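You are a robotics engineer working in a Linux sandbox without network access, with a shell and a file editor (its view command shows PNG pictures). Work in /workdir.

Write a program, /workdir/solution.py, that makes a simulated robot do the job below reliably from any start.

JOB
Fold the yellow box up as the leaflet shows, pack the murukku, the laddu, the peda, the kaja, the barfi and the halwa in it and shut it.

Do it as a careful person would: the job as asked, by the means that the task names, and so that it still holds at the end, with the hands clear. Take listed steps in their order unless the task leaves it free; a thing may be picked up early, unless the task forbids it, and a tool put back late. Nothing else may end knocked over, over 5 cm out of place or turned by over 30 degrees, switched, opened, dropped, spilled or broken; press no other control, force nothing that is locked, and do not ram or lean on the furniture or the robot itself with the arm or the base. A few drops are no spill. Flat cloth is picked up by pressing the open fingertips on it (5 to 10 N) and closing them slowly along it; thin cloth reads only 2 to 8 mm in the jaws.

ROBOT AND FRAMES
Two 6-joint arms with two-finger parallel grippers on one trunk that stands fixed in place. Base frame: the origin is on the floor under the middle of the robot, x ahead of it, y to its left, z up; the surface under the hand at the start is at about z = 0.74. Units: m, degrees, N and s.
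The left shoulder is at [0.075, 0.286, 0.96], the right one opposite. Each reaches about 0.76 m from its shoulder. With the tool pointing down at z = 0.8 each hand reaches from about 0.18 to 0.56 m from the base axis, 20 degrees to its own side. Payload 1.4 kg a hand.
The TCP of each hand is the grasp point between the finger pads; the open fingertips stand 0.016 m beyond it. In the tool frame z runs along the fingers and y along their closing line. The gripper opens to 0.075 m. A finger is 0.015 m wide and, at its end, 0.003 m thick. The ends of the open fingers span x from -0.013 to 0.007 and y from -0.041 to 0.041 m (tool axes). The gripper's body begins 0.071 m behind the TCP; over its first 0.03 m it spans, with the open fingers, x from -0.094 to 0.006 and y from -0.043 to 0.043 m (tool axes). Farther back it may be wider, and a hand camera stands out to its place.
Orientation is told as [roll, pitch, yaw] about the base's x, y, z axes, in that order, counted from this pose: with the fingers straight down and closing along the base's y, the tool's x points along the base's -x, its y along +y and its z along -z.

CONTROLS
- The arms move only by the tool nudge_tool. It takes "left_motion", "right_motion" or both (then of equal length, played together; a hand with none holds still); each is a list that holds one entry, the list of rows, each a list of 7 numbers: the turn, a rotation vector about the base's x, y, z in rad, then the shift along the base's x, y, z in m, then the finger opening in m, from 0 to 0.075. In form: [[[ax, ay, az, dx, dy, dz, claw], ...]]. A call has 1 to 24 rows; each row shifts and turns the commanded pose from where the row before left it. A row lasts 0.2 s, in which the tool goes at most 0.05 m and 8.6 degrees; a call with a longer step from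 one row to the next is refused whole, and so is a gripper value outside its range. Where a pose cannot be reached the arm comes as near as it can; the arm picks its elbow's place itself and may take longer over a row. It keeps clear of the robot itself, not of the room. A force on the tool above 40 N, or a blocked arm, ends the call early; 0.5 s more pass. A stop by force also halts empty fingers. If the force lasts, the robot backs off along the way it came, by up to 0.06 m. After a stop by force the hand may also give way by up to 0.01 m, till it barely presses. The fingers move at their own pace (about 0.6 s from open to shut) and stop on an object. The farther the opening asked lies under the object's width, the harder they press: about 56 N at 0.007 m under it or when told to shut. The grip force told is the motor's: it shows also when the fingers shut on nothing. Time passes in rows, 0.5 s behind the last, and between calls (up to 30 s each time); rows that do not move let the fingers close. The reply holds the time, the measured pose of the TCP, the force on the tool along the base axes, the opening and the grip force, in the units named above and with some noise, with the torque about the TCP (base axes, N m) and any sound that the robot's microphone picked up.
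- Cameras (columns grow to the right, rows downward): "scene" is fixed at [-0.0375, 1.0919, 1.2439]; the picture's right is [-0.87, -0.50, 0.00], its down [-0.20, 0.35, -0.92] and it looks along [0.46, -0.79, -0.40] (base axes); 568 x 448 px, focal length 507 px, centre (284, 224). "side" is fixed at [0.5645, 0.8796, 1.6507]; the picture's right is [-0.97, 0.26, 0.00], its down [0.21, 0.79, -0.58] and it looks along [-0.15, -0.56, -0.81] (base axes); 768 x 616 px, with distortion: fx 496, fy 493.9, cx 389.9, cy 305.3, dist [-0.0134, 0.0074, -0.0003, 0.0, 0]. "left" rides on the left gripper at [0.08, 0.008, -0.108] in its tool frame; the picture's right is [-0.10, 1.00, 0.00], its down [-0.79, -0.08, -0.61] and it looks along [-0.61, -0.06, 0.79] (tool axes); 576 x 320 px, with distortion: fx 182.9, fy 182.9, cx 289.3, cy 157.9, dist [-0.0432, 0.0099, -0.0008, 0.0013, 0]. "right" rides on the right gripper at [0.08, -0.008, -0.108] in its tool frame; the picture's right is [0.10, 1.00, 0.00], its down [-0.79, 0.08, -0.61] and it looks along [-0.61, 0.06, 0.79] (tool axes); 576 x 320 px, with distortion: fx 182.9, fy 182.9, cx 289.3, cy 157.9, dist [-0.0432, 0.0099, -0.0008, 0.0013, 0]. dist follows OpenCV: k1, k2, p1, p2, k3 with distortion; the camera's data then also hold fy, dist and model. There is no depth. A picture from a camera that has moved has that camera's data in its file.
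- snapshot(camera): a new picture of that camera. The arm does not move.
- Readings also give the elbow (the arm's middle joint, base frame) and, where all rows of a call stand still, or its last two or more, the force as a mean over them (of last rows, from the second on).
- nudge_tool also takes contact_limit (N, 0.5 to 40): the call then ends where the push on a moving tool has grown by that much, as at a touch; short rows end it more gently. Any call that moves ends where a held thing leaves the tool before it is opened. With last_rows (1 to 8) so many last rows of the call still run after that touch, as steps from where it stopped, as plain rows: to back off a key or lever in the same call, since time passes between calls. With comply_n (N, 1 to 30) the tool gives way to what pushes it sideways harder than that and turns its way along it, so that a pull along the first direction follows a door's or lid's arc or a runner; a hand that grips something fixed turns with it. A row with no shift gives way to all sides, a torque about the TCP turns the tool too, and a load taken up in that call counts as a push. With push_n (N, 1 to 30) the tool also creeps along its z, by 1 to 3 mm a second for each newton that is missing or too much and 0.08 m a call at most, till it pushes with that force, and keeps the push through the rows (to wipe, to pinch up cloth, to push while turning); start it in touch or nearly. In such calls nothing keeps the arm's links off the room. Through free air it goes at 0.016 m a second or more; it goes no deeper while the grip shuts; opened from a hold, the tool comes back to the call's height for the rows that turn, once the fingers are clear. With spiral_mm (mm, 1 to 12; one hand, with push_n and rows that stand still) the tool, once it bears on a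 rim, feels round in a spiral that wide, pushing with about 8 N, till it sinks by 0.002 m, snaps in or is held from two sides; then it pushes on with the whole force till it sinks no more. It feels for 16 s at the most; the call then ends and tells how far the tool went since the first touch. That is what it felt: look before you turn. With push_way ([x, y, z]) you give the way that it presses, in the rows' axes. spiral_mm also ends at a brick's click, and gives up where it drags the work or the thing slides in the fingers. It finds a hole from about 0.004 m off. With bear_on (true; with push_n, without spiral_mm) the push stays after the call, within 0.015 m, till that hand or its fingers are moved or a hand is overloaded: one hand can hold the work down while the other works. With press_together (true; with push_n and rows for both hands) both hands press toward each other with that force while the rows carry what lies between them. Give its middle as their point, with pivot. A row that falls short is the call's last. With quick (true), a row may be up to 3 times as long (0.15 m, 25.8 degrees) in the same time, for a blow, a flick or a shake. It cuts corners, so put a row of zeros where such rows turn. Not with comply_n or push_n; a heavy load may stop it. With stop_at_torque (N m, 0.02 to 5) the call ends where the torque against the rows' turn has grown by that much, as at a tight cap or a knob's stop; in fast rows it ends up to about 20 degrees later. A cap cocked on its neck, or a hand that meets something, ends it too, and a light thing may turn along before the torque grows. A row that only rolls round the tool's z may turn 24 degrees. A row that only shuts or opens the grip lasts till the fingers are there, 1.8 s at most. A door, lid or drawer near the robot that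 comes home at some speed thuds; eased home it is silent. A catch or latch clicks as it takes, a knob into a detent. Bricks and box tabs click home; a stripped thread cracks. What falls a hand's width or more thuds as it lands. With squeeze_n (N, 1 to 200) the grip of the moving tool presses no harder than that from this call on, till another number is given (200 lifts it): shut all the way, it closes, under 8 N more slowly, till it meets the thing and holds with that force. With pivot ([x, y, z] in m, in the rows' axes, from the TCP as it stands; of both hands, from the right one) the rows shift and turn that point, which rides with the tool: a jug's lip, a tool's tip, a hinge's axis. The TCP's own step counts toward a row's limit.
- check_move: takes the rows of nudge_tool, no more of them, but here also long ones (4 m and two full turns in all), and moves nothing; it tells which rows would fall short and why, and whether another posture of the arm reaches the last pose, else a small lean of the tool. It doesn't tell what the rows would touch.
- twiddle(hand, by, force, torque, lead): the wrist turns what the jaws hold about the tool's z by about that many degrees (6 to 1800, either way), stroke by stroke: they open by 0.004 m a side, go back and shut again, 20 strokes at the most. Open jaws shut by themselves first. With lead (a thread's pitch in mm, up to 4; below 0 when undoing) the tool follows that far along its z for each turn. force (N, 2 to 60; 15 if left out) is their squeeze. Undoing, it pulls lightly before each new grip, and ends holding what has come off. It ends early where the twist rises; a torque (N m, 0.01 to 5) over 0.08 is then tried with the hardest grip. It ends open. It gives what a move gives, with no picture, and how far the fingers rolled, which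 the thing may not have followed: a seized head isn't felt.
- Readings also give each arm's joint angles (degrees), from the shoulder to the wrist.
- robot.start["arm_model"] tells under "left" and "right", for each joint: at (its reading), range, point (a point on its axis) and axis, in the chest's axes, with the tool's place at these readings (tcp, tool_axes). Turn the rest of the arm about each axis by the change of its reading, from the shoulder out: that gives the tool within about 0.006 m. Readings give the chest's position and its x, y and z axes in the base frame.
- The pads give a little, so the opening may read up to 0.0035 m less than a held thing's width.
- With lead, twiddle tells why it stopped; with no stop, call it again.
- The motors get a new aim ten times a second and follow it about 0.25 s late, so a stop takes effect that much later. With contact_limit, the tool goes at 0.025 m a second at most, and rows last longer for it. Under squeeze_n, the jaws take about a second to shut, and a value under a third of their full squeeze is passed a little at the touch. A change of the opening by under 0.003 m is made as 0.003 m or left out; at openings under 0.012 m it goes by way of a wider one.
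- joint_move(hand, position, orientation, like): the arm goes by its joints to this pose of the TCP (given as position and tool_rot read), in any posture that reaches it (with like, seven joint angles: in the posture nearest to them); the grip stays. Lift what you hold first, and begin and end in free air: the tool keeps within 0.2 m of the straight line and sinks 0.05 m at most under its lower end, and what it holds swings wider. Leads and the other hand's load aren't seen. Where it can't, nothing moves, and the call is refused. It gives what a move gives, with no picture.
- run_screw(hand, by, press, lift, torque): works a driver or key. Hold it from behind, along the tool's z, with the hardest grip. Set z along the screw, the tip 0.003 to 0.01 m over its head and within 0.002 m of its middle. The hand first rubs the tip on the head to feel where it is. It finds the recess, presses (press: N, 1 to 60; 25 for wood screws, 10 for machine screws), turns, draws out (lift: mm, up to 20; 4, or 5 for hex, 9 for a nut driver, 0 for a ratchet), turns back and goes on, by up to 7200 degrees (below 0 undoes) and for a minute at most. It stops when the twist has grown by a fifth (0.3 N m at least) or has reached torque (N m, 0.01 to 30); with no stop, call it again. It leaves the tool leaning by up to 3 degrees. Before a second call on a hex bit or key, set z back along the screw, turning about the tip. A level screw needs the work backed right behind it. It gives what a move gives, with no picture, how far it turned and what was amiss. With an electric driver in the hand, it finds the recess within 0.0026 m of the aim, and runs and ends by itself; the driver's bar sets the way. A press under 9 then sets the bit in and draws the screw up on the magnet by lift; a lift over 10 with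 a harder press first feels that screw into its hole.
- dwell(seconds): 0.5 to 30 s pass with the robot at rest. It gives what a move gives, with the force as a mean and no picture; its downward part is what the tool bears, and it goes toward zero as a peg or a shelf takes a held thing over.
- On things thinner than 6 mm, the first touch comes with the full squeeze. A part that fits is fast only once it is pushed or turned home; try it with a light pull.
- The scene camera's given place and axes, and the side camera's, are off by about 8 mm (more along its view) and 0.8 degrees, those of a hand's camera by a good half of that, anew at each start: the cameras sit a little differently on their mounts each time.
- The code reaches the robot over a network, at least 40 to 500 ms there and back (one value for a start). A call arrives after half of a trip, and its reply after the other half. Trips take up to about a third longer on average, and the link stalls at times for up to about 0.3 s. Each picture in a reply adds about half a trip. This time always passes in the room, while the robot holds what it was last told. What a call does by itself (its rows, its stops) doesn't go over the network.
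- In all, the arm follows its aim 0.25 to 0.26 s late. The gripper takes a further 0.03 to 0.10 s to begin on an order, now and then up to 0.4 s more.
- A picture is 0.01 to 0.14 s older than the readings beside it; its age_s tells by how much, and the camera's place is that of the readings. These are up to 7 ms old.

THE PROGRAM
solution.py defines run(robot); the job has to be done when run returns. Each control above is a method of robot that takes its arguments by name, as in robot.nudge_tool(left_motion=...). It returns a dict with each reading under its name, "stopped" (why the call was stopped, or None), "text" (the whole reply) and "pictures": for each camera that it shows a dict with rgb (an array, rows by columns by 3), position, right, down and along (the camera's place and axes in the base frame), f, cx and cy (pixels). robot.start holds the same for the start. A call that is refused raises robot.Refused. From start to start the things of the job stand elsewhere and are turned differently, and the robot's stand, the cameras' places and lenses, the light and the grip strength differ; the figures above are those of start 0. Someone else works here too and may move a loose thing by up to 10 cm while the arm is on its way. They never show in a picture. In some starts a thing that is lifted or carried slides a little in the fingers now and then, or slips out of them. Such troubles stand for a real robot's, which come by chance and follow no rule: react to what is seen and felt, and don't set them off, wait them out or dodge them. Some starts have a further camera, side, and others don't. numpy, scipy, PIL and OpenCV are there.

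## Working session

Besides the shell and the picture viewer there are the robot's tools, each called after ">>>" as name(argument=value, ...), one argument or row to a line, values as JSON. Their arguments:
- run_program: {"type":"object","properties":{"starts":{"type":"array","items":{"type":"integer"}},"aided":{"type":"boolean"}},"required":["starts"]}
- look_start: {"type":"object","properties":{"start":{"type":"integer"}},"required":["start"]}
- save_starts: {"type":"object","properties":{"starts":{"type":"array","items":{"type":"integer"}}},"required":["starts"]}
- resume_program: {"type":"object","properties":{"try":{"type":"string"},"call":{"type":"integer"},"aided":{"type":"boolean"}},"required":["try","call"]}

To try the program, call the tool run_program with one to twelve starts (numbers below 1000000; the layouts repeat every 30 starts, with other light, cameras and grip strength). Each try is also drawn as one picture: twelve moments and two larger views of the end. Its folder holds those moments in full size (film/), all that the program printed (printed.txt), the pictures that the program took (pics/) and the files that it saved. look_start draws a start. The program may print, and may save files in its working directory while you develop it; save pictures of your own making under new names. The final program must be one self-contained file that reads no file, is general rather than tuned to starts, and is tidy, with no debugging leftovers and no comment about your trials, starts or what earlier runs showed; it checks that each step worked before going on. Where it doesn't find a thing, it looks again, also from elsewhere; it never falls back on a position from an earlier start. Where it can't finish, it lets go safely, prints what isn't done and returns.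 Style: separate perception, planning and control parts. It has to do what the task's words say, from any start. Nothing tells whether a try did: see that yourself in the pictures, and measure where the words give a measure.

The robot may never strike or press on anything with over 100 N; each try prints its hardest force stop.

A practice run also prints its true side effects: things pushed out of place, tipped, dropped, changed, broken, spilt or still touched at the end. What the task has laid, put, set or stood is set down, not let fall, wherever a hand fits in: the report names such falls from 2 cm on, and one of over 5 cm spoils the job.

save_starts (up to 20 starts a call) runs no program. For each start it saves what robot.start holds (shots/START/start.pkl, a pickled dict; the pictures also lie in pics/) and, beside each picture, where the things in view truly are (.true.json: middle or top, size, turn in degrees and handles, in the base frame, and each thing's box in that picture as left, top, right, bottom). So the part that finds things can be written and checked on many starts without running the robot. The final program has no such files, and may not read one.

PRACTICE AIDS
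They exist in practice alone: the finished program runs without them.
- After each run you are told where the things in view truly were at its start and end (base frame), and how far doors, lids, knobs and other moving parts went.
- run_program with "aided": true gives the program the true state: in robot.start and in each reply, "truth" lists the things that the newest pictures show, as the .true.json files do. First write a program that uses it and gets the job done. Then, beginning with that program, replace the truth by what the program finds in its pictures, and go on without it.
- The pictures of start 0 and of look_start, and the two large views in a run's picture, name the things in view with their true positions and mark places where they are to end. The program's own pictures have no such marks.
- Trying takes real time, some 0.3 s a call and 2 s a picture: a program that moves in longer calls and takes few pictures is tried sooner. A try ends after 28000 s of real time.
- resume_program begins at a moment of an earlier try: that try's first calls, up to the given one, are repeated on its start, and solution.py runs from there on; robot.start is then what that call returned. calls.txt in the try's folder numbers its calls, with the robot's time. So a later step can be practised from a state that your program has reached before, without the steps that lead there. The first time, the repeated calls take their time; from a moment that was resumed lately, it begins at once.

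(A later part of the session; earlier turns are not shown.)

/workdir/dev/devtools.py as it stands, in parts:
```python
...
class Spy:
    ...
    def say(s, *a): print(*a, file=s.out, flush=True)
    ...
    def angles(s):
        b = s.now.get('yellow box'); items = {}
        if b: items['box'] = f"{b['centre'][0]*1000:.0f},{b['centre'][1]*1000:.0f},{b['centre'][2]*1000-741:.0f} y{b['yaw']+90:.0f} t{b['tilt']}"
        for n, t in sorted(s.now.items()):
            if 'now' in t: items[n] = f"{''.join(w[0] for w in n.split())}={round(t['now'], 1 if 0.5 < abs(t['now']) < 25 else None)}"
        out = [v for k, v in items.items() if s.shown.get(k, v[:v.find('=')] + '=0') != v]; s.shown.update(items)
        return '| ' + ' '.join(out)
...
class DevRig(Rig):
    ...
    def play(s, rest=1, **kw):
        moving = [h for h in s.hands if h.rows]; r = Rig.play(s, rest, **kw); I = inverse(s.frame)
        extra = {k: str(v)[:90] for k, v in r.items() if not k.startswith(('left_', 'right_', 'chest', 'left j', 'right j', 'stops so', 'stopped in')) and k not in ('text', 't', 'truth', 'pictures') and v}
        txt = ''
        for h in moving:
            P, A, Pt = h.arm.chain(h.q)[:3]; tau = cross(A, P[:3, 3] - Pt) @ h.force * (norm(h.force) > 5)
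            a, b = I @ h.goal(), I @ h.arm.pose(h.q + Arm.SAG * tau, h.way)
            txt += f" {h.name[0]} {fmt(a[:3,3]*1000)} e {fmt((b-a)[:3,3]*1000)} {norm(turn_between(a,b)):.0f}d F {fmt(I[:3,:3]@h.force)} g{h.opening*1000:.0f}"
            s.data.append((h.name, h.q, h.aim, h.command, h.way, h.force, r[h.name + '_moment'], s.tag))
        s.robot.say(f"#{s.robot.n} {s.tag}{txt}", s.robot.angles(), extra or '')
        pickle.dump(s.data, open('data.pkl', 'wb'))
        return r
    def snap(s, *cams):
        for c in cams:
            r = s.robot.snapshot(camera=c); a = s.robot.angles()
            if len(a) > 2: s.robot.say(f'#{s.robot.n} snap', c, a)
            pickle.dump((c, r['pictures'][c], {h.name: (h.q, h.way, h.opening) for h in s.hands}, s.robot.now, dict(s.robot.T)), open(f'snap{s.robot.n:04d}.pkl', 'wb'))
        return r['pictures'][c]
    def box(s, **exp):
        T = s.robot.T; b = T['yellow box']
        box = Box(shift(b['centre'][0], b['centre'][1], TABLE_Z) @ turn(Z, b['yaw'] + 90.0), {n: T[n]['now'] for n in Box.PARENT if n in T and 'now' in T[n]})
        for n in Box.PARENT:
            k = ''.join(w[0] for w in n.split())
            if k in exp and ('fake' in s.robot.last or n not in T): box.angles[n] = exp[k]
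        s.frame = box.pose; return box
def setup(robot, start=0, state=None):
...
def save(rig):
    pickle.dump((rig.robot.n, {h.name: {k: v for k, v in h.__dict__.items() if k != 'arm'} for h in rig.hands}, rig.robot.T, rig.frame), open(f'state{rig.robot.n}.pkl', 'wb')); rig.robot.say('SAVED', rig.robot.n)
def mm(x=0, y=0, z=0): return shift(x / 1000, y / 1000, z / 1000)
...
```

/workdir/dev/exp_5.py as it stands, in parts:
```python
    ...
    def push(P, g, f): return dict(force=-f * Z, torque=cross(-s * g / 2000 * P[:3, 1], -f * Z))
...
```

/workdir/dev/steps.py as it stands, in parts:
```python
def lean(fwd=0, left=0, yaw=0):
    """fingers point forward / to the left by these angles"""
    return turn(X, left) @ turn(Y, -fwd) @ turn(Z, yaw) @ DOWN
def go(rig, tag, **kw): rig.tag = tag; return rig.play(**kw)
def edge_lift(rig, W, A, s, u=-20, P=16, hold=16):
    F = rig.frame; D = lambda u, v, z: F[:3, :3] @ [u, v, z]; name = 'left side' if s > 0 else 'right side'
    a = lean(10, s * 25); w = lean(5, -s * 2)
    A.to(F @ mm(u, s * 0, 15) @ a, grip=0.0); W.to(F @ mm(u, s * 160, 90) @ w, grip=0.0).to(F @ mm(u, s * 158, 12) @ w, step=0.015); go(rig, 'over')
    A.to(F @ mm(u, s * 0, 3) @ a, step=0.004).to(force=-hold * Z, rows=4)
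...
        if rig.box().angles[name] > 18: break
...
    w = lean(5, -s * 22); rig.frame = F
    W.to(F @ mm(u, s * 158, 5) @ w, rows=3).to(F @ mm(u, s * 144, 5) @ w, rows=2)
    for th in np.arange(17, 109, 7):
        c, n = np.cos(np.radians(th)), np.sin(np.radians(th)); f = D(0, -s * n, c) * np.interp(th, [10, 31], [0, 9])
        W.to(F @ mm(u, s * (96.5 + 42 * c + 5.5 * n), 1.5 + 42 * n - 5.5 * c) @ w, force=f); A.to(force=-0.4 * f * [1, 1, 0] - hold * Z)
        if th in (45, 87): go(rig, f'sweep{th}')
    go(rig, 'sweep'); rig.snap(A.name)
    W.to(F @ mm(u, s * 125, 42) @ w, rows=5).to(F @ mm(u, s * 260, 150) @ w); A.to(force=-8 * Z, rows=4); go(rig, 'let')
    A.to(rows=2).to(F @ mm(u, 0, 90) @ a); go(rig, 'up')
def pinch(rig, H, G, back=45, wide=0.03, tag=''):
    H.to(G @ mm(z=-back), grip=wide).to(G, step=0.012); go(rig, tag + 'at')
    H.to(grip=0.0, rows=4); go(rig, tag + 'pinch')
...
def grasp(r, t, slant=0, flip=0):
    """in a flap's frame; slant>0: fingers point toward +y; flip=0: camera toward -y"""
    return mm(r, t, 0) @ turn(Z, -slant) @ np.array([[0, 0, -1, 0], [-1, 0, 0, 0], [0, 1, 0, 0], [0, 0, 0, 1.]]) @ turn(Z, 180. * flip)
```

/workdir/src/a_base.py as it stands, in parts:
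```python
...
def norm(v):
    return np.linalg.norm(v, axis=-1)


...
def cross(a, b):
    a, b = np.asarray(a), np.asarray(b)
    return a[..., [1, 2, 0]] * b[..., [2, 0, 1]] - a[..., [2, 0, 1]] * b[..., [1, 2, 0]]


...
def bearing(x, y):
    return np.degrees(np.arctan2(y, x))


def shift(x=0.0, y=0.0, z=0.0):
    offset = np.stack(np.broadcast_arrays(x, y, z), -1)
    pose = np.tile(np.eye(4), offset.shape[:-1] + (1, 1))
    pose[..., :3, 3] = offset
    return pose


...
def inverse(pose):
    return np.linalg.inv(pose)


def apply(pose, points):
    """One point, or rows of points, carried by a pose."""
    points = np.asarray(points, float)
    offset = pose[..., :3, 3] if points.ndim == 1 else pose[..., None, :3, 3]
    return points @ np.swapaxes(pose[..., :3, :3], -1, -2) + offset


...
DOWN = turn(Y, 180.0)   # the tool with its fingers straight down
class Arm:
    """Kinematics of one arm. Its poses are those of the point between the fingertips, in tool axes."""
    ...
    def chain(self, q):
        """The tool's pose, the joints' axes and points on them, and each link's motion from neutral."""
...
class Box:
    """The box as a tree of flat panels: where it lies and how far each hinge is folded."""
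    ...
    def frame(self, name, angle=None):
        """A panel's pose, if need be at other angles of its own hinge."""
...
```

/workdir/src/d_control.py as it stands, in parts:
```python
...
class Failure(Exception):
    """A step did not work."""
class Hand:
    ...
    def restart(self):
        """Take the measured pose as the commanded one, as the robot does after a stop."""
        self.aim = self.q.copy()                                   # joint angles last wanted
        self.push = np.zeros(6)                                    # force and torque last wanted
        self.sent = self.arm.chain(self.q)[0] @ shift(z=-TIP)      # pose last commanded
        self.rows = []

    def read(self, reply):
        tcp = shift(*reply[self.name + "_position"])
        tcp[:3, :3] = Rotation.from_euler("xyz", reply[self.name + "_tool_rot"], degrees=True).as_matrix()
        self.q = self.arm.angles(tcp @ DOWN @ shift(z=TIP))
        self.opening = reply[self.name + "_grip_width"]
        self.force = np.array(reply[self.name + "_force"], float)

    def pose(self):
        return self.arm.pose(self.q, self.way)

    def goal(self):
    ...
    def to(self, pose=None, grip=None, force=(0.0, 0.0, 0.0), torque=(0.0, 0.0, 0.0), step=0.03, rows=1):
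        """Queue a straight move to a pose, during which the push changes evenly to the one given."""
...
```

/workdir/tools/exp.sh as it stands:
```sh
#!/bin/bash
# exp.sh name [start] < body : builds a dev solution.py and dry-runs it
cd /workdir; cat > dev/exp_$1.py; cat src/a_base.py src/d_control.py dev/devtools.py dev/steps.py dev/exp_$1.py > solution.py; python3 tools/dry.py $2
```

```bash
cd /workdir && cat $(ls -d runs/* | tail -1)/log.txt
```

```text
#1 over l 20,0,12 e -2,1,-1 0d F 1,0,1 g75 r -82,-370,210 e -2,0,-2 0d F -3,1,-1 g75 | 363,128,0 y8 t0 
#3 press l 20,0,3 e -1,0,-0 0d F -1,0,4 g75 |  
#4 slide l 29,14,3 e -5,-2,0 1d F -2,-1,4 g75 | 369,138,0 y7 t0 
#5 slide l 29,14,3 e -1,4,0 2d F -2,-1,5 g75 | 372,142,0 y6 t0 
#6 slide l 29,14,3 e 3,7,1 2d F -2,-1,7 g75 | 373,145,0 y6 t0 
#7 up l 29,14,60 e -1,4,-3 1d F -0,0,-0 g75 | 374,145,1 y6 t0 
#8 over l -20,0,15 e -2,-0,-0 1d F 1,0,1 g0 r -20,-158,12 e 1,-3,0 0d F 1,1,1 g0 |  
#9 press l -20,0,3 e -2,-0,1 1d F -0,3,20 g0 r -20,-157,0 e 0,-4,-0 0d F -1,-1,6 g0 | 374,145,0 y6 t0 
#11 push l -20,0,3 e -4,-1,1 1d F -1,7,20 g0 r -20,-152,0 e -4,0,-0 1d F -2,-13,3 g0 |  
#12 lift8 r -20,-152,7 e -2,1,-6 0d F 0,-11,-2 g0 | rs=1.7 
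#13 lift8 r -20,-152,7 e -1,2,-4 0d F 1,-11,-1 g0 | rs=3.2 
#14 lift12 r -20,-151,11 e -2,1,-5 1d F 1,-11,-2 g0 | rs=5.8 
#15 lift12 r -20,-151,11 e -1,1,-5 1d F 1,-12,-2 g0 | rs=6.3 
#16 lift17 r -20,-150,15 e -1,0,-8 1d F 2,-13,-2 g0 | rs=8.7 
#17 press l -20,0,3 e -3,-1,1 1d F -1,2,20 g0 r -20,-157,0 e -0,0,-1 0d F 2,2,1 g0 | rs=1.2 
#19 push l -20,0,3 e -4,-1,1 1d F -0,8,20 g0 r -20,-152,0 e -4,0,-0 1d F -1,-14,3 g0 | rs=1.1 
#20 lift20 r -20,-149,18 e -2,-0,-9 1d F 1,-12,-3 g0 | rs=11.4 
#21 lift20 r -20,-149,18 e -3,-1,-9 1d F 1,-14,-3 g0 | rs=11.7 
#22 lift34 r -20,-144,29 e -3,-5,-15 1d F 1,-14,-3 g0 | rs=17.3 
#23 press l -20,0,3 e -3,-1,1 1d F -1,2,20 g0 r -20,-157,0 e -3,3,-1 0d F 0,2,1 g0 | rs=4.4 
#25 push l -20,0,3 e -3,-1,1 1d F 0,7,19 g0 r -20,-152,0 e -7,-1,-0 1d F -2,-15,2 g0 | rs=4.3 
#26 lift20 r -20,-149,18 e -5,-0,-8 1d F 1,-13,-2 g0 | rs=15.2 
#27 sweep45 l -20,0,3 e -3,-1,1 1d F 0,4,20 g0 r -20,-130,27 e 7,26,20 6d F -1,-0,-0 g0 | rs=3.9 
#28 sweep87 l -20,0,3 e -3,-1,1 1d F 0,5,19 g0 r -20,-104,43 e 2,34,21 8d F -3,-1,-0 g0 |  
#29 sweep l -20,0,3 e -3,-1,1 1d F 0,4,19 g0 r -20,-89,43 e 0,28,10 6d F -3,-1,0 g0 |  
#31 let l -20,0,3 e -3,-1,0 1d F -0,3,13 g0 r -20,-260,150 e -0,-1,-0 0d F 0,0,-1 g0 |  
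#32 up l -20,0,90 e -0,-2,2 1d F 1,1,-1 g0 | 374,145,1 y6 t0 
SAVED 33
```

```bash
cd /workdir
python3 - <<'E'
s=open('dev/steps.py').read()
a=s.index("    for tops in ((8"); b=s.index("    w = lean(5, -s * 22)")
s=s[:a]+'''    for tops in ((15,), (20, 30, 38), (30,)):
        W.to(F @ mm(u, s * 158, 0) @ w, step=0.004).to(force=-3 * Z, rows=2); go(rig, 'press'); rig.snap(A.name)
        if rig.box().angles[name] > 18: break
        W.to(F @ mm(u, s * 152, 0) @ w, force=D(0, -s * 4, -3), rows=2).to(force=D(0, -s * P, -3), rows=3); A.to(force=D(0, s * P * 0.5, -hold), rows=5); go(rig, 'push')
        for top in tops: W.to(F @ mm(u, s * 152, top) @ w, force=D(0, -s * P, 4.5), step=0.004); go(rig, f'lift{top}')
        W.to(F @ mm(u, s * 152, top / 2) @ w, force=D(0, -s * 4, 0), rows=4).to(F @ mm(u, s * 158, top / 3) @ w, rows=2); A.to(force=-hold * Z, rows=4)
'''+s[b:]
s=s.replace("P=14, hold=16","P=16, hold=16").replace("[17, 40], [0, 7]","[10, 31], [0, 9]")
open('dev/steps.py','w').write(s)
E
cp dev/exp_7.py /tmp/e.py; tools/exp.sh 7 < /tmp/e.py
```

```text
calls 31
```

>>> run_program(
  starts=[9],
  aided=true,
)

```text
start 9: the program ran to its end; ended at 56 s after 29 calls; force stops 0; side effects: none; picture: runs/014_start9/film.png
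truly, at the start (base frame, m): yellow box middle [0.363, 0.128, 0.741], turned -82.0 degrees; murukku middle [0.351, -0.092, 0.753], turned -106.0 degrees; yellow box inside top [0.364, 0.128, 0.743], turned -82.0 degrees; laddu middle [0.349, -0.181, 0.761], turned -99.0 degrees; peda middle [0.437, -0.093, 0.753], turned -92.0 degrees; kaja middle [0.435, -0.183, 0.753], turned -85.0 degrees; barfi middle [0.523, -0.095, 0.753], turned -78.0 degrees; halwa middle [0.521, -0.185, 0.754], turned -71.0 degrees; yellow box right front ear middle [0.267, -0.008, 0.741], turned to -0.0 degrees (shut 90.0, open 0.0); yellow box front wall middle [0.251, 0.113, 0.741], turned to -0.0 degrees (shut 90.0, open 0.0); yellow box wall top middle [0.223, 0.109, 0.741], turned to -0.0 degrees (shut 90.0, open 0.0); yellow box inner wall middle [0.195, 0.105, 0.741], turned to -0.0 degrees (shut 90.0, open 0.0); yellow box right side middle [0.379, 0.006, 0.741], turned to 0.0 degrees (shut 90.0, open 0.0); pink tray middle [0.436, -0.138, 0.747], turned -91.0 degrees; dishcloth middle [0.356, -0.447, 0.759], its own corners [[0.314, -0.424, 0.741], [0.311, -0.503, 0.747], [0.453, -0.494, 0.742], [0.5, -0.372, 0.741]], 27% lying open; yellow box left front ear middle [0.235, 0.234, 0.741], turned to -0.0 degrees (shut 90.0, open 0.0)
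truly, at the end (base frame, m): yellow box middle [0.374, 0.141, 0.742], turned -84.0 degrees; murukku middle [0.351, -0.092, 0.753], turned -106.0 degrees; yellow box inside top [0.376, 0.141, 0.743], turned -84.0 degrees; laddu middle [0.349, -0.181, 0.761], turned -99.0 degrees; peda middle [0.437, -0.093, 0.753], turned -92.0 degrees; kaja middle [0.435, -0.183, 0.753], turned -85.0 degrees; barfi middle [0.523, -0.095, 0.753], turned -78.0 degrees; halwa middle [0.521, -0.185, 0.754], turned -71.0 degrees; yellow box front wall middle [0.263, 0.129, 0.742], turned to 0.0 degrees (shut 90.0, open 0.0); yellow box right side middle [0.386, 0.027, 0.76], turned to 44.9 degrees (shut 90.0, open 0.0); yellow box left side middle [0.361, 0.263, 0.742], turned to 0.0 degrees (shut 90.0, open 0.0); yellow box wall top middle [0.234, 0.126, 0.742], turned to -0.0 degrees (shut 90.0, open 0.0); pink tray middle [0.436, -0.138, 0.747], turned -91.0 degrees; yellow box back wall middle [0.486, 0.153, 0.741], turned to -0.0 degrees (shut 90.0, open 0.0); yellow box right front ear middle [0.275, 0.015, 0.76], turned to 0.0 degrees (shut 90.0, open 0.0); yellow box left front ear middle [0.249, 0.251, 0.742], turned to 0.0 degrees (shut 90.0, open 0.0)
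truly, parts that move: yellow box right front ear turns from 90 (shut) to 0 (open) degrees: -0 at the start, -0 to -0 on the way, 0 at the end; yellow box front wall turns from 90 (shut) to 0 (open) degrees: -0 at the start, -0 to -0 on the way, 0 at the end; yellow box wall top turns from 90 (shut) to 0 (open) degrees: -0 at the start, -0 to -0 on the way, -0 at the end; yellow box inner wall turns from 90 (shut) to 0 (open) degrees: -0 at the start, -0 to -0 on the way, -0 at the end; yellow box right side turns from 90 (shut) to 0 (open) degrees: 0 at the start, 0 to 75.6 on the way, 44.9 at the end; yellow box left front ear turns from 90 (shut) to 0 (open) degrees: -0 at the start, -0 to -0 on the way, 0 at the end; yellow box back wall turns from 90 (shut) to 0 (open) degrees: -0 at the start, -0 to -0 on the way, -0 at the end; yellow box left side turns from 90 (shut) to 0 (open) degrees: 0 at the start, 0 to 0 on the way, 0 at the end
FAIL out of reach left [ 50.  88.  13. 117. 122.  61.]
```

```bash
cd /workdir && tail -n +8 $(ls -d runs/* | tail -1)/log.txt
```

```text
#9 press l -20,0,3 e -4,-0,1 1d F -1,3,20 g0 r -20,-158,0 e 1,-2,0 0d F 1,-1,7 g0 | 374,145,0 y6 t0 
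#11 push l -20,0,3 e -5,-1,0 1d F -1,10,19 g0 r -20,-152,0 e -4,-0,-0 1d F -1,-16,2 g0 |  
#12 lift15 r -20,-152,15 e -2,4,-2 0d F 0,-12,-4 g0 | rs=14.9 
#13 press l -20,0,3 e -3,-1,1 1d F -0,1,18 g0 r -20,-158,0 e -3,2,-0 1d F -1,1,6 g0 | rs=0.6 
#15 push l -20,0,3 e -5,-1,1 1d F 0,10,20 g0 r -20,-152,0 e -7,-0,-0 1d F -1,-16,1 g0 |  
#16 lift20 r -20,-152,20 e -6,9,6 1d F -2,-11,-1 g0 | rs=32 
#17 lift30 r -20,-152,30 e 6,89,35 18d F -0,0,-1 g0 | 374,142,0 y6 t0 rs=46 
#18 lift38 r -20,-152,38 e 9,92,35 19d F 1,0,-1 g0 |  
#19 press l -20,0,3 e -3,-5,1 2d F -0,0,18 g0 r -20,-158,0 e 3,13,2 3d F 1,2,4 g0 | rs=0 
#21 push l -20,3,3 e -4,-5,1 2d F -0,7,16 g0 r -20,-149,0 e 3,86,20 16d F -2,-1,0 g0 | rs=17.3 
#22 lift30 r -20,-149,30 e 9,95,36 19d F -1,0,-1 g0 | 374,141,0 y6 t0 
#23 sweep45 l -20,0,3 e -4,-5,1 2d F -0,4,19 g0 r -20,-130,27 e -1,17,14 4d F -1,-3,-4 g0 | rs=76 
#24 sweep87 l -20,0,3 e -3,-5,1 2d F 0,3,17 g0 r -20,-104,43 e 3,39,25 8d F -2,-1,1 g0 | rs=45 
#25 sweep l -20,0,3 e -3,-5,1 2d F 1,3,18 g0 r -20,-89,43 e -1,35,14 7d F -2,-1,1 g0 |  
#27 let l -20,0,3 e -4,-5,0 2d F -1,2,12 g0 r -20,-260,150 e 1,0,-1 1d F -0,0,-0 g0 |  
#28 up l -20,0,90 e -1,-3,2 1d F 0,0,-2 g0 | 374,141,1 y6 t0 
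SAVED 29
```

```bash
cd /workdir
python3 - <<'E'
s=open('dev/steps.py').read()
a=s.index("    for tops in ((15"); b=s.index("    A.to(rows=2).to(F @ mm(u, 0, 90)")
s=s[:a]+'''    th0 = 0
    for k in range(4):
        top = min(108, 24 + 3 * th0); depth = min(51.5 * np.sin(np.radians(th0)), 14); t = 4.5
        def tip(th): c, n = np.cos(np.radians(th)), np.sin(np.radians(th)); return F @ mm(u, s * (96.5 + 51.5 * c + 1.5 * n + 4 + depth * max(0, -c)), 1.5 + 51.5 * n - 1.5 * c - depth) @ w
        def force(th): c, n = np.cos(np.radians(th)), np.sin(np.radians(th)); p = P if depth < 3 else np.interp(th, [10, 25, 50, 80], [11, 9, 4, 2]); q = t * min(1, (th - th0) / 14); return D(0, -s * (p * c + q * n), q * c - p * n)
        out = shift(*D(0, s * 0.008, 0)); down = -3 * Z * (depth < 8)
        W.to(out @ tip(th0), step=0.005).to(force=down, rows=2).to(tip(th0), force=force(th0) / 4 + down, rows=2).to(force=force(th0) + down, rows=3); A.to(force=force(th0) * [-.5, -.5, 0] - hold * Z, rows=5); go(rig, 'push')
        th = th0
        for i in range(14):
            aim = min(th + 11, top + 2); W.to(tip(aim), force=force(aim), rows=3); r = go(rig, f'aim{aim:.0f} t{t:.1f}')
            p = apply(inverse(F), W.pose()[:3, 3]) * 1000; th = aim if 'fake' in r else bearing(s * p[1] - 96.5 - 4 - depth * max(0, -np.cos(np.radians(aim))), p[2] - 1.5 + depth) + 1.7; rig.robot.say(f'    th {th:.0f}')
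            t = np.clip(t + 0.12 * (aim - th), 2, 10)
            if th > top - 2: break
        far = tip(th); far[:2, 3] = (out @ out @ tip(max(0, th - 25)))[:2, 3]
        W.to(far, rows=5); A.to(force=-hold * Z, rows=4); go(rig, 'let'); rig.snap(A.name)
        th0 = rig.box(rs=th - 16, ls=th - 16).angles[name]; F = rig.frame
        if th0 > 70: break
    W.to(F @ mm(u, s * 260, 150) @ w); A.to(force=-8 * Z, rows=4); go(rig, 'away')
'''+s[b:]
open('dev/steps.py','w').write(s)
s=open('src/d_control.py').read()
s=s.replace("""        return self.arm.pose(self.q, self.way)
""","""        \"\"\"Where the fingertips are, with the links bent by what the motors' lag says they push.\"\"\"
        lag = self.command - self.q
        torques = self.STIFFNESS * np.radians(lag - np.clip(lag, -self.lag, self.lag))
        return self.arm.pose(self.q - Arm.SAG * torques, self.way)
""").replace("""        self.aim = self.q.copy()                                   # joint angles last wanted
""","""        self.aim = self.command = self.q                           # joint angles last wanted and commanded
""")
open('src/d_control.py','w').write(s)
s=open('dev/devtools.py').read()
s=s.replace("I @ h.arm.pose(h.q + Arm.SAG * tau, h.way)","I @ h.pose()").replace("            P, A, Pt = h.arm.chain(h.q)[:3]; tau = cross(A, P[:3, 3] - Pt) @ h.force * (norm(h.force) > 5)\n","")
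open('dev/devtools.py','w').write(s)
E
cp dev/exp_7.py /tmp/e.py; tools/exp.sh 7 < /tmp/e.py
```

```text
calls 37
```

>>> run_program(
  starts=[9],
  aided=true,
)

```text
start 9: the program ran to its end; ended at 86 s after 50 calls; force stops 0; side effects: none; picture: runs/015_start9/film.png
truly, at the start (base frame, m): yellow box middle [0.363, 0.128, 0.741], turned -82.0 degrees; murukku middle [0.351, -0.092, 0.753], turned -106.0 degrees; yellow box inside top [0.364, 0.128, 0.743], turned -82.0 degrees; laddu middle [0.349, -0.181, 0.761], turned -99.0 degrees; peda middle [0.437, -0.093, 0.753], turned -92.0 degrees; kaja middle [0.435, -0.183, 0.753], turned -85.0 degrees; barfi middle [0.523, -0.095, 0.753], turned -78.0 degrees; halwa middle [0.521, -0.185, 0.754], turned -71.0 degrees; yellow box right front ear middle [0.267, -0.008, 0.741], turned to -0.0 degrees (shut 90.0, open 0.0); yellow box front wall middle [0.251, 0.113, 0.741], turned to -0.0 degrees (shut 90.0, open 0.0); yellow box wall top middle [0.223, 0.109, 0.741], turned to -0.0 degrees (shut 90.0, open 0.0); yellow box inner wall middle [0.195, 0.105, 0.741], turned to -0.0 degrees (shut 90.0, open 0.0); yellow box right side middle [0.379, 0.006, 0.741], turned to 0.0 degrees (shut 90.0, open 0.0); pink tray middle [0.436, -0.138, 0.747], turned -91.0 degrees; dishcloth middle [0.356, -0.447, 0.759], its own corners [[0.314, -0.424, 0.741], [0.311, -0.503, 0.747], [0.453, -0.494, 0.742], [0.5, -0.372, 0.741]], 27% lying open; yellow box left front ear middle [0.235, 0.234, 0.741], turned to -0.0 degrees (shut 90.0, open 0.0)
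truly, at the end (base frame, m): yellow box middle [0.374, 0.145, 0.742], turned -84.0 degrees; murukku middle [0.351, -0.092, 0.753], turned -106.0 degrees; yellow box inside top [0.375, 0.145, 0.743], turned -84.0 degrees; laddu middle [0.349, -0.181, 0.761], turned -99.0 degrees; peda middle [0.437, -0.093, 0.753], turned -92.0 degrees; kaja middle [0.435, -0.183, 0.753], turned -85.0 degrees; barfi middle [0.523, -0.095, 0.753], turned -78.0 degrees; halwa middle [0.521, -0.185, 0.754], turned -71.0 degrees; yellow box front wall middle [0.262, 0.133, 0.742], turned to 0.0 degrees (shut 90.0, open 0.0); yellow box right side middle [0.385, 0.036, 0.763], turned to 58.5 degrees (shut 90.0, open 0.0); yellow box left side middle [0.361, 0.266, 0.742], turned to 0.0 degrees (shut 90.0, open 0.0); yellow box wall top middle [0.233, 0.13, 0.742], turned to -0.0 degrees (shut 90.0, open 0.0); yellow box right front ear middle [0.273, 0.024, 0.763], turned to 0.0 degrees (shut 90.0, open 0.0); yellow box back wall middle [0.485, 0.157, 0.741], turned to -0.0 degrees (shut 90.0, open 0.0); pink tray middle [0.436, -0.138, 0.747], turned -91.0 degrees; yellow box left front ear middle [0.249, 0.254, 0.742], turned to 0.0 degrees (shut 90.0, open 0.0)
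truly, parts that move: yellow box right front ear turns from 90 (shut) to 0 (open) degrees: -0 at the start, -0 to -0 on the way, 0 at the end; yellow box front wall turns from 90 (shut) to 0 (open) degrees: -0 at the start, -0 to -0 on the way, 0 at the end; yellow box wall top turns from 90 (shut) to 0 (open) degrees: -0 at the start, -0 to -0 on the way, -0 at the end; yellow box inner wall turns from 90 (shut) to 0 (open) degrees: -0 at the start, -0 to -0 on the way, -0 at the end; yellow box right side turns from 90 (shut) to 0 (open) degrees: 0 at the start, 0 to 102.8 on the way, 58.5 at the end; yellow box left front ear turns from 90 (shut) to 0 (open) degrees: -0 at the start, -0 to -0 on the way, 0 at the end; yellow box back wall turns from 90 (shut) to 0 (open) degrees: -0 at the start, -0 to -0 on the way, -0 at the end; yellow box left side turns from 90 (shut) to 0 (open) degrees: 0 at the start, 0 to 0 on the way, 0 at the end
FAIL out of reach left [ 47.  83.  13. 107. 116.  54.]
```

```bash
cd /workdir && tail -n +8 $(ls -d runs/* | tail -1)/log.txt
```

```text
#9 push l -20,0,3 e -4,-1,0 1d F -1,10,20 g0 r -20,-152,0 e -3,0,0 1d F -2,-14,1 g0 | 374,145,0 y6 t0 
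#10 aim11 t4.5 r -20,-151,10 e -3,-0,-7 1d F -0,-13,-2 g0 | rs=3.8 
    th 3
#11 aim14 t5.5 r -20,-151,13 e -3,-0,-6 1d F 1,-13,-3 g0 | rs=7.8 
    th 7
#12 aim18 t6.3 r -20,-150,16 e -3,-1,-8 1d F -0,-14,-2 g0 | rs=10.0 
    th 9
#13 aim20 t7.3 r -20,-149,18 e -4,-1,-6 1d F -0,-15,-3 g0 | rs=14.4 
    th 14
#14 aim25 t8.1 r -20,-148,22 e -4,0,-1 1d F 1,-14,-1 g0 | rs=23.8 
    th 24
#15 let l -20,0,3 e -3,-1,1 1d F -0,2,18 g0 r -20,-168,21 e -0,6,-7 2d F 2,2,-1 g0 | rs=7.2 
#17 push l -20,0,3 e -4,-1,0 1d F -0,7,19 g0 r -20,-152,0 e -3,1,-0 1d F -1,-11,2 g0 |  
#18 aim18 t4.5 r -20,-150,10 e -2,-1,-7 1d F 1,-8,-1 g0 | rs=11.0 
    th 10
#19 aim21 t5.4 r -20,-149,12 e -2,-1,-4 1d F 1,-8,-2 g0 | rs=17.8 
    th 17
#20 aim28 t5.9 r -20,-147,18 e -2,-2,-7 1d F 0,-10,-2 g0 | rs=21.4 
    th 21
#21 aim32 t6.8 r -20,-145,21 e -2,-2,-6 1d F 0,-9,-3 g0 | rs=26 
    th 25
#22 aim36 t7.7 r -20,-143,24 e -2,-3,-6 1d F -1,-8,-3 g0 | rs=29 
    th 28
#23 aim39 t8.6 r -20,-141,27 e -3,2,2 1d F -0,-7,-1 g0 | rs=43 
    th 43
#24 aim48 t8.2 r -20,-136,32 e -2,4,3 0d F -1,-6,-0 g0 | rs=52 
    th 53
#25 let l -20,0,3 e -4,-1,1 1d F -0,3,21 g0 r -20,-163,35 e -3,4,-6 1d F 3,2,-1 g0 | rs=23.6 
#27 push l -20,0,3 e -4,-1,0 1d F -1,7,19 g0 r -20,-148,7 e -2,0,2 0d F -1,-9,3 g0 | rs=24.0 
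#28 aim35 t4.5 r -20,-144,16 e -2,-1,-1 1d F -0,-7,0 g0 | rs=31 
    th 33
#29 aim44 t4.7 r -20,-139,22 e -2,-2,-2 1d F 1,-6,0 g0 | rs=39 
    th 41
#30 aim52 t5.1 r -20,-133,27 e -2,-3,-2 1d F -1,-7,0 g0 | rs=46 
    th 48
#31 aim59 t5.6 r -20,-129,31 e -2,0,1 0d F -2,-6,0 g0 | rs=58 
    th 60
#32 aim71 t5.5 r -20,-119,36 e -1,2,3 1d F -4,-6,0 g0 | rs=73 
    th 74
#33 aim85 t5.1 r -20,-107,39 e -2,3,2 1d F -3,-6,1 g0 | rs=88 
    th 89
#34 aim97 t4.6 r -20,-98,39 e -2,2,2 1d F -2,-5,1 g0 | rs=96 
    th 98
#35 let l -20,0,3 e -4,-1,1 2d F -0,1,19 g0 r -20,-133,39 e -5,-2,-8 1d F 2,2,-1 g0 | rs=50 
#37 push l -20,0,3 e -4,-1,1 2d F 1,3,19 g0 r -20,-135,26 e 2,1,2 1d F -1,-3,3 g0 |  
#38 aim61 t4.5 r -20,-127,32 e 2,4,4 1d F -1,-6,4 g0 | rs=64 
    th 66
#39 aim77 t3.8 r -20,-113,37 e 2,6,3 1d F -3,-6,1 g0 | rs=83 
    th 84
#40 aim95 t3.0 r -20,-99,39 e 2,-2,2 0d F -3,-5,2 g0 | rs=91 
    th 93
#41 aim104 t3.2 r -20,-93,38 e 1,-5,4 0d F -3,-4,3 g0 | rs=95 
    th 99
#42 aim110 t3.9 r -20,-89,36 e 1,-5,2 1d F -1,-4,2 g0 | rs=99 
    th 104
#43 aim110 t4.6 r -20,-89,36 e 1,-5,3 1d F -2,-6,3 g0 |  
    th 104
#44 aim110 t5.3 r -20,-89,36 e 0,-3,2 1d F -0,-4,3 g0 | rs=102 
    th 106
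#45 aim110 t5.7 r -20,-89,36 e 0,-3,2 1d F -2,-6,3 g0 | rs=103 
    th 106
#46 let l -20,0,3 e -4,-1,1 2d F -0,2,20 g0 r -20,-126,37 e -5,-2,-9 1d F 2,1,-0 g0 | rs=61 
#48 away l -20,0,3 e -4,-1,-0 2d F -1,4,13 g0 r -20,-260,150 e -1,0,-1 1d F 0,-1,-1 g0 | rs=58 
#49 up l -20,0,90 e 1,-3,3 1d F 1,0,-2 g0 | 374,145,1 y6 t0 
SAVED 50
```

```bash
cd /workdir
python3 - <<'E'
s=open('dev/steps.py').read()
a=s.index('def edge_lift'); b=s.index('def pinch')
s=s[:a]+'''def follow(rig, W, poses, tang, base, t, step=0.010, lim=(2, 10), tol=0.002, grips=None, tag=''):
    """closed loop along a path: tang = direction of adaptive force, base = fixed force"""
    pts = poses[:, :3, 3]; arc = np.r_[0, np.cumsum(norm(np.diff(pts, axis=0)))]; i = 0
    for k in range(int(arc[-1] / step * 2) + 5):
        j = min(np.searchsorted(arc, arc[i] + step), len(pts) - 1)
        W.to(poses[j], grip=None if grips is None else grips[j], force=base[j] + t * tang[j], rows=3); go(rig, f'{tag}{j}/{len(pts)-1} t{t:.1f}')
        d = norm(pts - W.pose()[:3, 3]); i = d.argmin(); t = np.clip(t + 130 * (arc[j] - arc[i]), *lim)
        if d[i] > 0.025: raise Failure('off path')
        if arc[i] > arc[-1] - tol: break
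    return i
def side(rig, W, A, s, th0=0, end=165, u=-20, P=16, hold=16):
    F = rig.box().pose; name = 'left side' if s > 0 else 'right side'; a = lean(10, s * 28); w = lean(5, -s * 2); ap = F @ mm(u, -s * 25, 3) @ a
    A.to(mm(z=110) @ ap, grip=0.0).to(mm(z=12) @ ap, step=0.02); go(rig, 'over'); W.to(F @ mm(u, s * 175, 110) @ w, grip=0.0).to(F @ mm(u, s * 160, 25) @ w, step=0.015); go(rig, 'over')
    A.to(ap, step=0.004).to(force=-hold * Z, rows=4)
    for k in range(4):
        top = 24 + 3 * th0 if th0 < 18 else end; th = np.arange(th0, top + 1, 1.0); depth = min(0.0515 * np.sin(np.radians(th0)), 0.014)
        H = Box(F).frame(name, th); out = Box(F).frame(name)[:3, 0]
        pts = apply(H, [0.0515, s * -u / 1000, -0.0015]) + 0.004 * out - depth * np.where(th[:, None] < 90, Z, H[:, :3, 0])
        poses = np.tile(F @ w, (len(th), 1, 1)); poses[:, :3, 3] = pts
        base = -H[:, :3, 0] * (P if depth < 0.003 else np.interp(th, [10, 25, 50, 80, 100], [11, 9, 4, 2, 0.5])[:, None]); tang = H[:, :3, 2] * np.minimum(1, (th - th0) / (12 + th0 * 0.6))[:, None]
        O = shift(*(0.008 * out)); down = -3 * Z * (depth < 0.008)
        W.to(O @ poses[0], step=0.005).to(force=down, rows=2).to(poses[0], force=base[0] / 4 + down, rows=2).to(force=base[0] + down, rows=3); A.to(force=base[0] * [-.5, -.5, 0] - hold * Z, rows=5); go(rig, 'push')
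        i = follow(rig, W, poses, tang, base, 6 if th0 < 18 else 5, step=0.010 if th0 < 18 else 0.014)
        if th[i] > 90:
            for j in np.linspace(i, max(0, int(70 - th0)), 6).astype(int): W.to(poses[j])
            W.to(O @ O @ poses[j])
        else:
            far = poses[i].copy(); far[:2, 3] = (O @ O @ poses[0])[:2, 3]; W.to(far, rows=5)
        A.to(force=-hold * Z, rows=4); go(rig, 'let'); rig.snap(A.name)
        th0 = rig.box(rs=0.6 * (th[i] - 12), ls=0.6 * (th[i] - 12)).angles[name]; F = rig.frame
        if top == end: break
    W.to(F @ mm(u, s * 300, 170) @ w); A.to(force=-8 * Z, rows=4); go(rig, 'away')
    A.to(rows=2).to(mm(z=110) @ ap); go(rig, 'up')
def ear(rig, W, name, w, end=140, r=42):
    box = rig.box(rs=90, ls=90); F = box.pose; s = 1 if 'left' in name else -1; box.angles[name.split()[0] + ' side'] = 90
    th = np.arange(-25, end + 1, 5.0); H = box.frame(name, th); up = np.sign(H[0, 2, 1])
    poses = np.tile(F @ w, (len(th), 1, 1)); poses[:, :3, 3] = apply(H, [r / 1000, up * 0.022, -0.009])
    W.to(mm(z=90) @ poses[0], grip=0.0).to(poses[0], step=0.015); go(rig, name)
    follow(rig, W, poses, H[:, :3, 2], 0 * H[:, :3, 2], 1.5, step=0.022, lim=(0, 4), tol=0.005); rig.snap(W.name)
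    for j in np.linspace(len(th) - 1, 16, 4).astype(int): W.to(poses[j])
    W.to(mm(z=90) @ poses[j], step=0.015); go(rig, 'up'); rig.snap(W.name)
'''+s[b:]
open('dev/steps.py','w').write(s)
E
tools/exp.sh 8 <<'E'
@guarded
def run(robot):
    rig = setup(robot, 9, state='015_start9/state50.pkl'); L, R = rig.hands
    side(rig, R, L, -1, th0=56); save(rig)
    L.to(rig.frame @ mm(-20, 200, 130) @ DOWN); go(rig, 'away')
    side(rig, L, R, 1); save(rig)
    box = rig.box(rs=90, ls=90); G = box.frame('right side', 90.0) @ grasp(22, 0, 20); R.to(G @ mm(z=-90)); pinch(rig, R, G); R.to(force=-4 * Z, rows=2); go(rig, 'hold')
    ear(rig, L, 'left front ear', lean(0, 0, -60)); save(rig); rig.snap('side')
E
```

```text
calls 78
```

>>> resume_program(
  try="015_start9",
  call=50,
  aided=true,
)

```text
start 9: the program ran to its end; ended at 219 s after 72 calls; force stops 0; side effects: snack box right side is still touched; picture: runs/016_start9/film.png
truly, at the start (base frame, m): yellow box middle [0.363, 0.128, 0.741], turned -82.0 degrees; murukku middle [0.351, -0.092, 0.753], turned -106.0 degrees; yellow box inside top [0.364, 0.128, 0.743], turned -82.0 degrees; laddu middle [0.349, -0.181, 0.761], turned -99.0 degrees; peda middle [0.437, -0.093, 0.753], turned -92.0 degrees; kaja middle [0.435, -0.183, 0.753], turned -85.0 degrees; barfi middle [0.523, -0.095, 0.753], turned -78.0 degrees; halwa middle [0.521, -0.185, 0.754], turned -71.0 degrees; yellow box right front ear middle [0.267, -0.008, 0.741], turned to -0.0 degrees (shut 90.0, open 0.0); yellow box front wall middle [0.251, 0.113, 0.741], turned to -0.0 degrees (shut 90.0, open 0.0); yellow box wall top middle [0.223, 0.109, 0.741], turned to -0.0 degrees (shut 90.0, open 0.0);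 yellow box inner wall middle [0.195, 0.105, 0.741], turned to -0.0 degrees (shut 90.0, open 0.0); yellow box right side middle [0.379, 0.006, 0.741], turned to 0.0 degrees (shut 90.0, open 0.0); pink tray middle [0.436, -0.138, 0.747], turned -91.0 degrees; dishcloth middle [0.356, -0.447, 0.759], its own corners [[0.314, -0.424, 0.741], [0.311, -0.503, 0.747], [0.453, -0.494, 0.742], [0.5, -0.372, 0.741]], 27% lying open; yellow box left front ear middle [0.235, 0.234, 0.741], turned to -0.0 degrees (shut 90.0, open 0.0)
truly, at the end (base frame, m): yellow box middle [0.374, 0.15, 0.741], turned -84.0 degrees; murukku middle [0.351, -0.092, 0.753], turned -106.0 degrees; yellow box inside top [0.376, 0.15, 0.743], turned -84.0 degrees; laddu middle [0.349, -0.181, 0.761], turned -99.0 degrees; peda middle [0.437, -0.093, 0.753], turned -92.0 degrees; kaja middle [0.435, -0.183, 0.753], turned -85.0 degrees; barfi middle [0.523, -0.095, 0.753], turned -78.0 degrees; halwa middle [0.521, -0.185, 0.754], turned -71.0 degrees; yellow box right side middle [0.385, 0.054, 0.767], turned to 89.2 degrees (shut 90.0, open 0.0); yellow box left front ear middle [0.257, 0.254, 0.767], turned to -42.7 degrees (shut 90.0, open 0.0); yellow box front wall middle [0.262, 0.138, 0.742], turned to 0.0 degrees (shut 90.0, open 0.0); yellow box wall top middle [0.234, 0.135, 0.742], turned to 0.0 degrees (shut 90.0, open 0.0); yellow box inner wall middle [0.205, 0.131, 0.742], turned to 0.0 degrees (shut 90.0, open 0.0); yellow box right front ear middle [0.274, 0.035, 0.767], turned to -12.0 degrees (shut 90.0, open 0.0); yellow box left side middle [0.363, 0.246, 0.767], turned to 90.8 degrees (shut 90.0, open 0.0); yellow box right back ear middle [0.496, 0.06, 0.767], turned to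 -12.1 degrees (shut 90.0, open 0.0)
truly, parts that move: yellow box right front ear turns from 90 (shut) to 0 (open) degrees: -0 at the start, -27.3 to -0 on the way, -12 at the end; yellow box front wall turns from 90 (shut) to 0 (open) degrees: -0 at the start, -0 to -0 on the way, 0 at the end; yellow box wall top turns from 90 (shut) to 0 (open) degrees: -0 at the start, -0 to -0 on the way, 0 at the end; yellow box inner wall turns from 90 (shut) to 0 (open) degrees: -0 at the start, -0 to -0 on the way, 0 at the end; yellow box right side turns from 90 (shut) to 0 (open) degrees: 0 at the start, 0 to 146 on the way, 89.2 at the end; yellow box left front ear turns from 90 (shut) to 0 (open) degrees: -0 at the start, -74.9 to -0 on the way, -42.7 at the end; yellow box back wall turns from 90 (shut) to 0 (open) degrees: -0 at the start, -0.1 to -0 on the way, -0 at the end; yellow box left side turns from 90 (shut) to 0 (open) degrees: 0 at the start, 0 to 159.7 on the way, 90.8 at the end
FAIL 02
right_grasp_force: 50.1
right_joint angles: [48.3, 48.7, 0.0, 80.8, 36.7, 101.3, 41.6]
right_elbow: [0.205, -0.1369, 1.134]
left joints allow a turn about the tool's z of: [90.0, 0.0]
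chest position: [-0.0002, -0.0001, 0.9601]
chest axes: [[1.0, 0.0, 0.0001], [0.0, 1.0, 0.0], [-0.0001, 0.0, 1.0]]
```

```bash
cd /workdir && cut -c1-170 $(ls -d runs/* | tail -1)/log.txt
```

```text
#51 over l -20,25,15 e -3,2,-1 1d F -0,0,0 g0 | 374,145,1 y6 t0 rs=58 
#52 over r -20,-160,25 e -0,-4,2 0d F -0,-1,1 g0 |  
#53 push l -20,25,3 e -3,2,1 1d F -2,5,22 g0 r -20,-131,29 e -2,1,-4 0d F -2,-2,-0 g0 | 374,145,0 y6 t0 
#54 16/109 t5.0 r -20,-118,36 e -2,1,-4 0d F -3,-3,-0 g0 | rs=74 
#55 32/109 t5.0 r -20,-104,39 e -2,2,-4 0d F -3,-4,-2 g0 | rs=91 
#56 56/109 t4.8 r -20,-88,37 e -2,-5,-2 1d F -2,-7,0 g0 | rs=102 
#57 71/109 t5.4 r -20,-79,32 e -3,-5,-1 1d F -3,-5,2 g0 | rs=117 
#58 86/109 t6.0 r -20,-72,26 e -3,-4,0 1d F -2,-5,4 g0 | rs=134 
#59 103/109 t6.4 r -20,-66,16 e -3,-9,9 2d F -3,-5,9 g0 | rbe=-4.9 rfe=-4.9 rs=137 
#60 105/109 t8.1 r -20,-66,15 e -3,-9,9 2d F -3,-4,10 g0 | rbe=-9.3 rfe=-9.3 rs=139 
#61 107/109 t9.8 r -20,-65,14 e -3,-9,10 2d F -1,-5,12 g0 | rbe=-14.4 rfe=-14.4 rs=142 
#62 109/109 t10.0 r -20,-65,13 e -4,-9,10 2d F -3,-5,14 g0 | rbe=-18.1 rfe=-18.1 rs=143 
#63 109/109 t10.0 r -20,-65,13 e -4,-8,10 2d F -2,-6,14 g0 | rbe=-20.8 rfe=-20.8 rs=144 
#64 109/109 t10.0 r -20,-65,13 e -4,-8,9 2d F -2,-6,13 g0 | rbe=-22.3 rfe=-22.3 
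#65 109/109 t10.0 r -20,-65,13 e -4,-8,9 2d F -3,-5,13 g0 | rbe=-23.6 rfe=-23.7 rs=145 
#66 109/109 t10.0 r -20,-65,13 e -4,-8,9 2d F -2,-5,12 g0 | rbe=-24.7 rfe=-24.8 
#67 109/109 t10.0 r -20,-65,13 e -4,-8,9 2d F -3,-5,12 g0 | rbe=-26 rfe=-26 rs=146 
#68 109/109 t10.0 r -20,-65,13 e -4,-8,9 2d F -2,-5,12 g0 | rfe=-27 
#69 109/109 t10.0 r -20,-65,13 e -3,-8,8 2d F -2,-4,12 g0 | rbe=-27 
#70 let l -20,25,3 e -4,1,1 1d F -1,4,22 g0 r -20,-136,35 e -4,-2,-5 1d F 3,1,-0 g0 | rbe=-12.1 rfe=-12.1 rs=87 
#72 away l -20,25,3 e -3,2,-0 1d F -2,4,14 g0 r -20,-300,170 e -3,-0,-2 1d F -0,1,-0 g0 |  
#73 up l -20,25,113 e 2,-1,1 1d F -0,-1,-2 g0 | 374,144,1 y6 t0 
SAVED 73
#74 away l -20,200,130 e -1,-1,0 0d F -3,-1,1 g0 |  
#75 over r -20,-25,15 e -2,-3,1 1d F 1,0,0 g0 |  
#76 over l -20,160,25 e -3,1,-1 1d F -0,1,1 g0 |  
#77 push l -20,152,0 e -3,1,-0 1d F -2,15,6 g0 r -20,-25,3 e -2,-2,1 1d F -0,-8,21 g0 | 374,144,0 y6 t0 
#78 12/24 t6.0 l -20,151,11 e -2,0,-1 1d F -1,14,-2 g0 | ls=12.6 
#79 23/24 t6.1 l -20,148,20 e -2,0,-2 1d F 1,15,-1 g0 | ls=21.7 
#80 24/24 t6.5 l -20,148,21 e -2,0,-2 1d F 1,15,0 g0 | ls=23.7 
#81 let l -20,168,19 e -1,-7,-1 2d F 2,-0,-0 g0 r -20,-25,3 e -1,-1,1 0d F 1,-4,21 g0 | ls=6.8 
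#83 push l -20,152,0 e -2,1,-0 1d F -2,10,4 g0 r -20,-25,3 e -2,-2,1 1d F -0,-8,20 g0 | 374,145,0 y6 t0 
#84 12/38 t6.0 l -20,150,11 e -1,1,-2 1d F -0,8,-2 g0 | ls=17.9 
#85 22/38 t6.2 l -20,146,19 e -1,2,-4 1d F 0,8,-3 g0 | ls=26 
#86 30/38 t6.7 l -20,143,25 e -1,1,-2 1d F -1,7,-2 g0 | ls=36 
#87 38/38 t7.1 l -20,138,31 e -1,-0,-1 1d F -1,6,-2 g0 | ls=46 
#88 let l -20,168,30 e -2,-6,-2 1d F 2,-1,-1 g0 r -20,-25,3 e -1,-1,1 1d F -1,-3,20 g0 | ls=19.3 
#90 push l -20,150,3 e -0,0,-1 0d F -3,11,4 g0 r -20,-26,3 e -2,-2,1 1d F 0,-7,20 g0 | ls=18.4 
#91 16/146 t5.0 l -20,143,16 e -0,1,-2 0d F -1,8,-0 g0 | ls=34 
#92 30/146 t5.2 l -20,135,26 e -0,-0,-1 0d F 0,7,-0 g0 | ls=49 
#93 45/146 t5.4 l -20,124,33 e -0,-0,-1 0d F 1,6,0 g0 | ls=64 
#94 60/146 t5.5 l -20,112,38 e -0,-3,-1 1d F 0,4,0 g0 | ls=82 
#95 82/146 t5.1 l -20,95,39 e -0,-2,-1 1d F -1,5,0 g0 | ls=100 
#96 107/146 t4.9 l -20,80,33 e -1,-1,-0 0d F -3,3,5 g0 | ls=124 
#97 130/146 t4.8 l -20,69,22 e -2,3,5 1d F -2,4,9 g0 | lbe=-4.5 lfe=-4.5 ls=137 
#98 143/146 t5.5 l -20,65,14 e -2,5,10 1d F -2,3,15 g0 | lbe=-17.1 lfe=-17.1 ls=143 
#99 146/146 t7.0 l -20,65,12 e -3,5,10 1d F -2,3,16 g0 | lbe=-25 lfe=-25 ls=146 
#100 146/146 t8.4 l -20,65,12 e -3,4,9 1d F -2,3,17 g0 | lbe=-30 lfe=-30 ls=148 
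#101 146/146 t9.8 l -20,65,12 e -3,3,8 1d F -0,2,17 g0 | lbe=-40 lfe=-40 ls=150 
#102 146/146 t10.0 l -20,65,12 e -2,1,3 1d F -1,2,14 g0 | lbe=-69 lfe=-69 ls=158 
#103 146/146 t10.0 l -20,65,12 e -2,1,3 1d F -1,1,13 g0 | lbe=-71 lfe=-71 ls=159 
#104 146/146 t10.0 l -20,65,12 e -2,1,3 1d F -1,2,12 g0 | lbe=-72 lfe=-72 
#105 146/146 t10.0 l -20,65,12 e -2,1,3 1d F -0,2,14 g0 | lfe=-73 
#106 146/146 t10.0 l -20,65,12 e -2,1,3 1d F -0,3,13 g0 | lbe=-73 
#107 146/146 t10.0 l -20,65,12 e -2,1,3 1d F -0,2,13 g0 | lbe=-74 lfe=-74 
#108 146/146 t10.0 l -20,65,12 e -2,1,3 1d F 0,2,14 g0 | ls=160 
#109 146/146 t10.0 l -20,65,12 e -2,1,3 1d F -0,3,14 g0 |  
#110 146/146 t10.0 l -20,65,12 e -2,1,3 1d F -0,2,14 g0 | lbe=-75 lfe=-75 
#111 146/146 t10.0 l -20,65,12 e -2,1,3 1d F -1,2,14 g0 |  
#112 let l -20,136,35 e -3,-0,-4 1d F 2,-0,-0 g0 r -20,-26,3 e -1,-1,1 1d F -1,-3,19 g0 | lbe=-42 lfe=-42 ls=96 
#114 away l -20,300,170 e 0,-2,1 0d F -1,-1,-2 g0 r -20,-26,3 e -1,-2,0 1d F -0,-3,13 g0 |  
#115 up r -20,-26,113 e -0,1,-2 1d F 0,-0,-2 g0 | 374,145,1 y6 t0 
SAVED 115
#116 at r -0,-97,23 e -5,2,1 1d F -3,-1,-0 g30 |  
#117 pinch r -0,-97,23 e -3,3,1 1d F -2,-2,-1 g2 | 373,150,1 y6 t0 ls=95 rfe=-12.0 rs=89 
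#118 hold r -0,-97,23 e -3,3,1 1d F -1,-1,4 g2 | 374,150,1 y6 t0 
#119 left front ear l -117,122,24 e -6,1,-2 1d F -0,1,1 g0 | 374,150,0 y6 t0 lfe=-46 ls=91 
#120 6/33 t1.5 l -126,102,24 e -0,-2,-2 0d F -1,2,1 g0 | lfe=-43 
#121 13/33 t1.0 l -121,76,24 e 5,-4,-1 1d F -1,1,1 g0 |  
```

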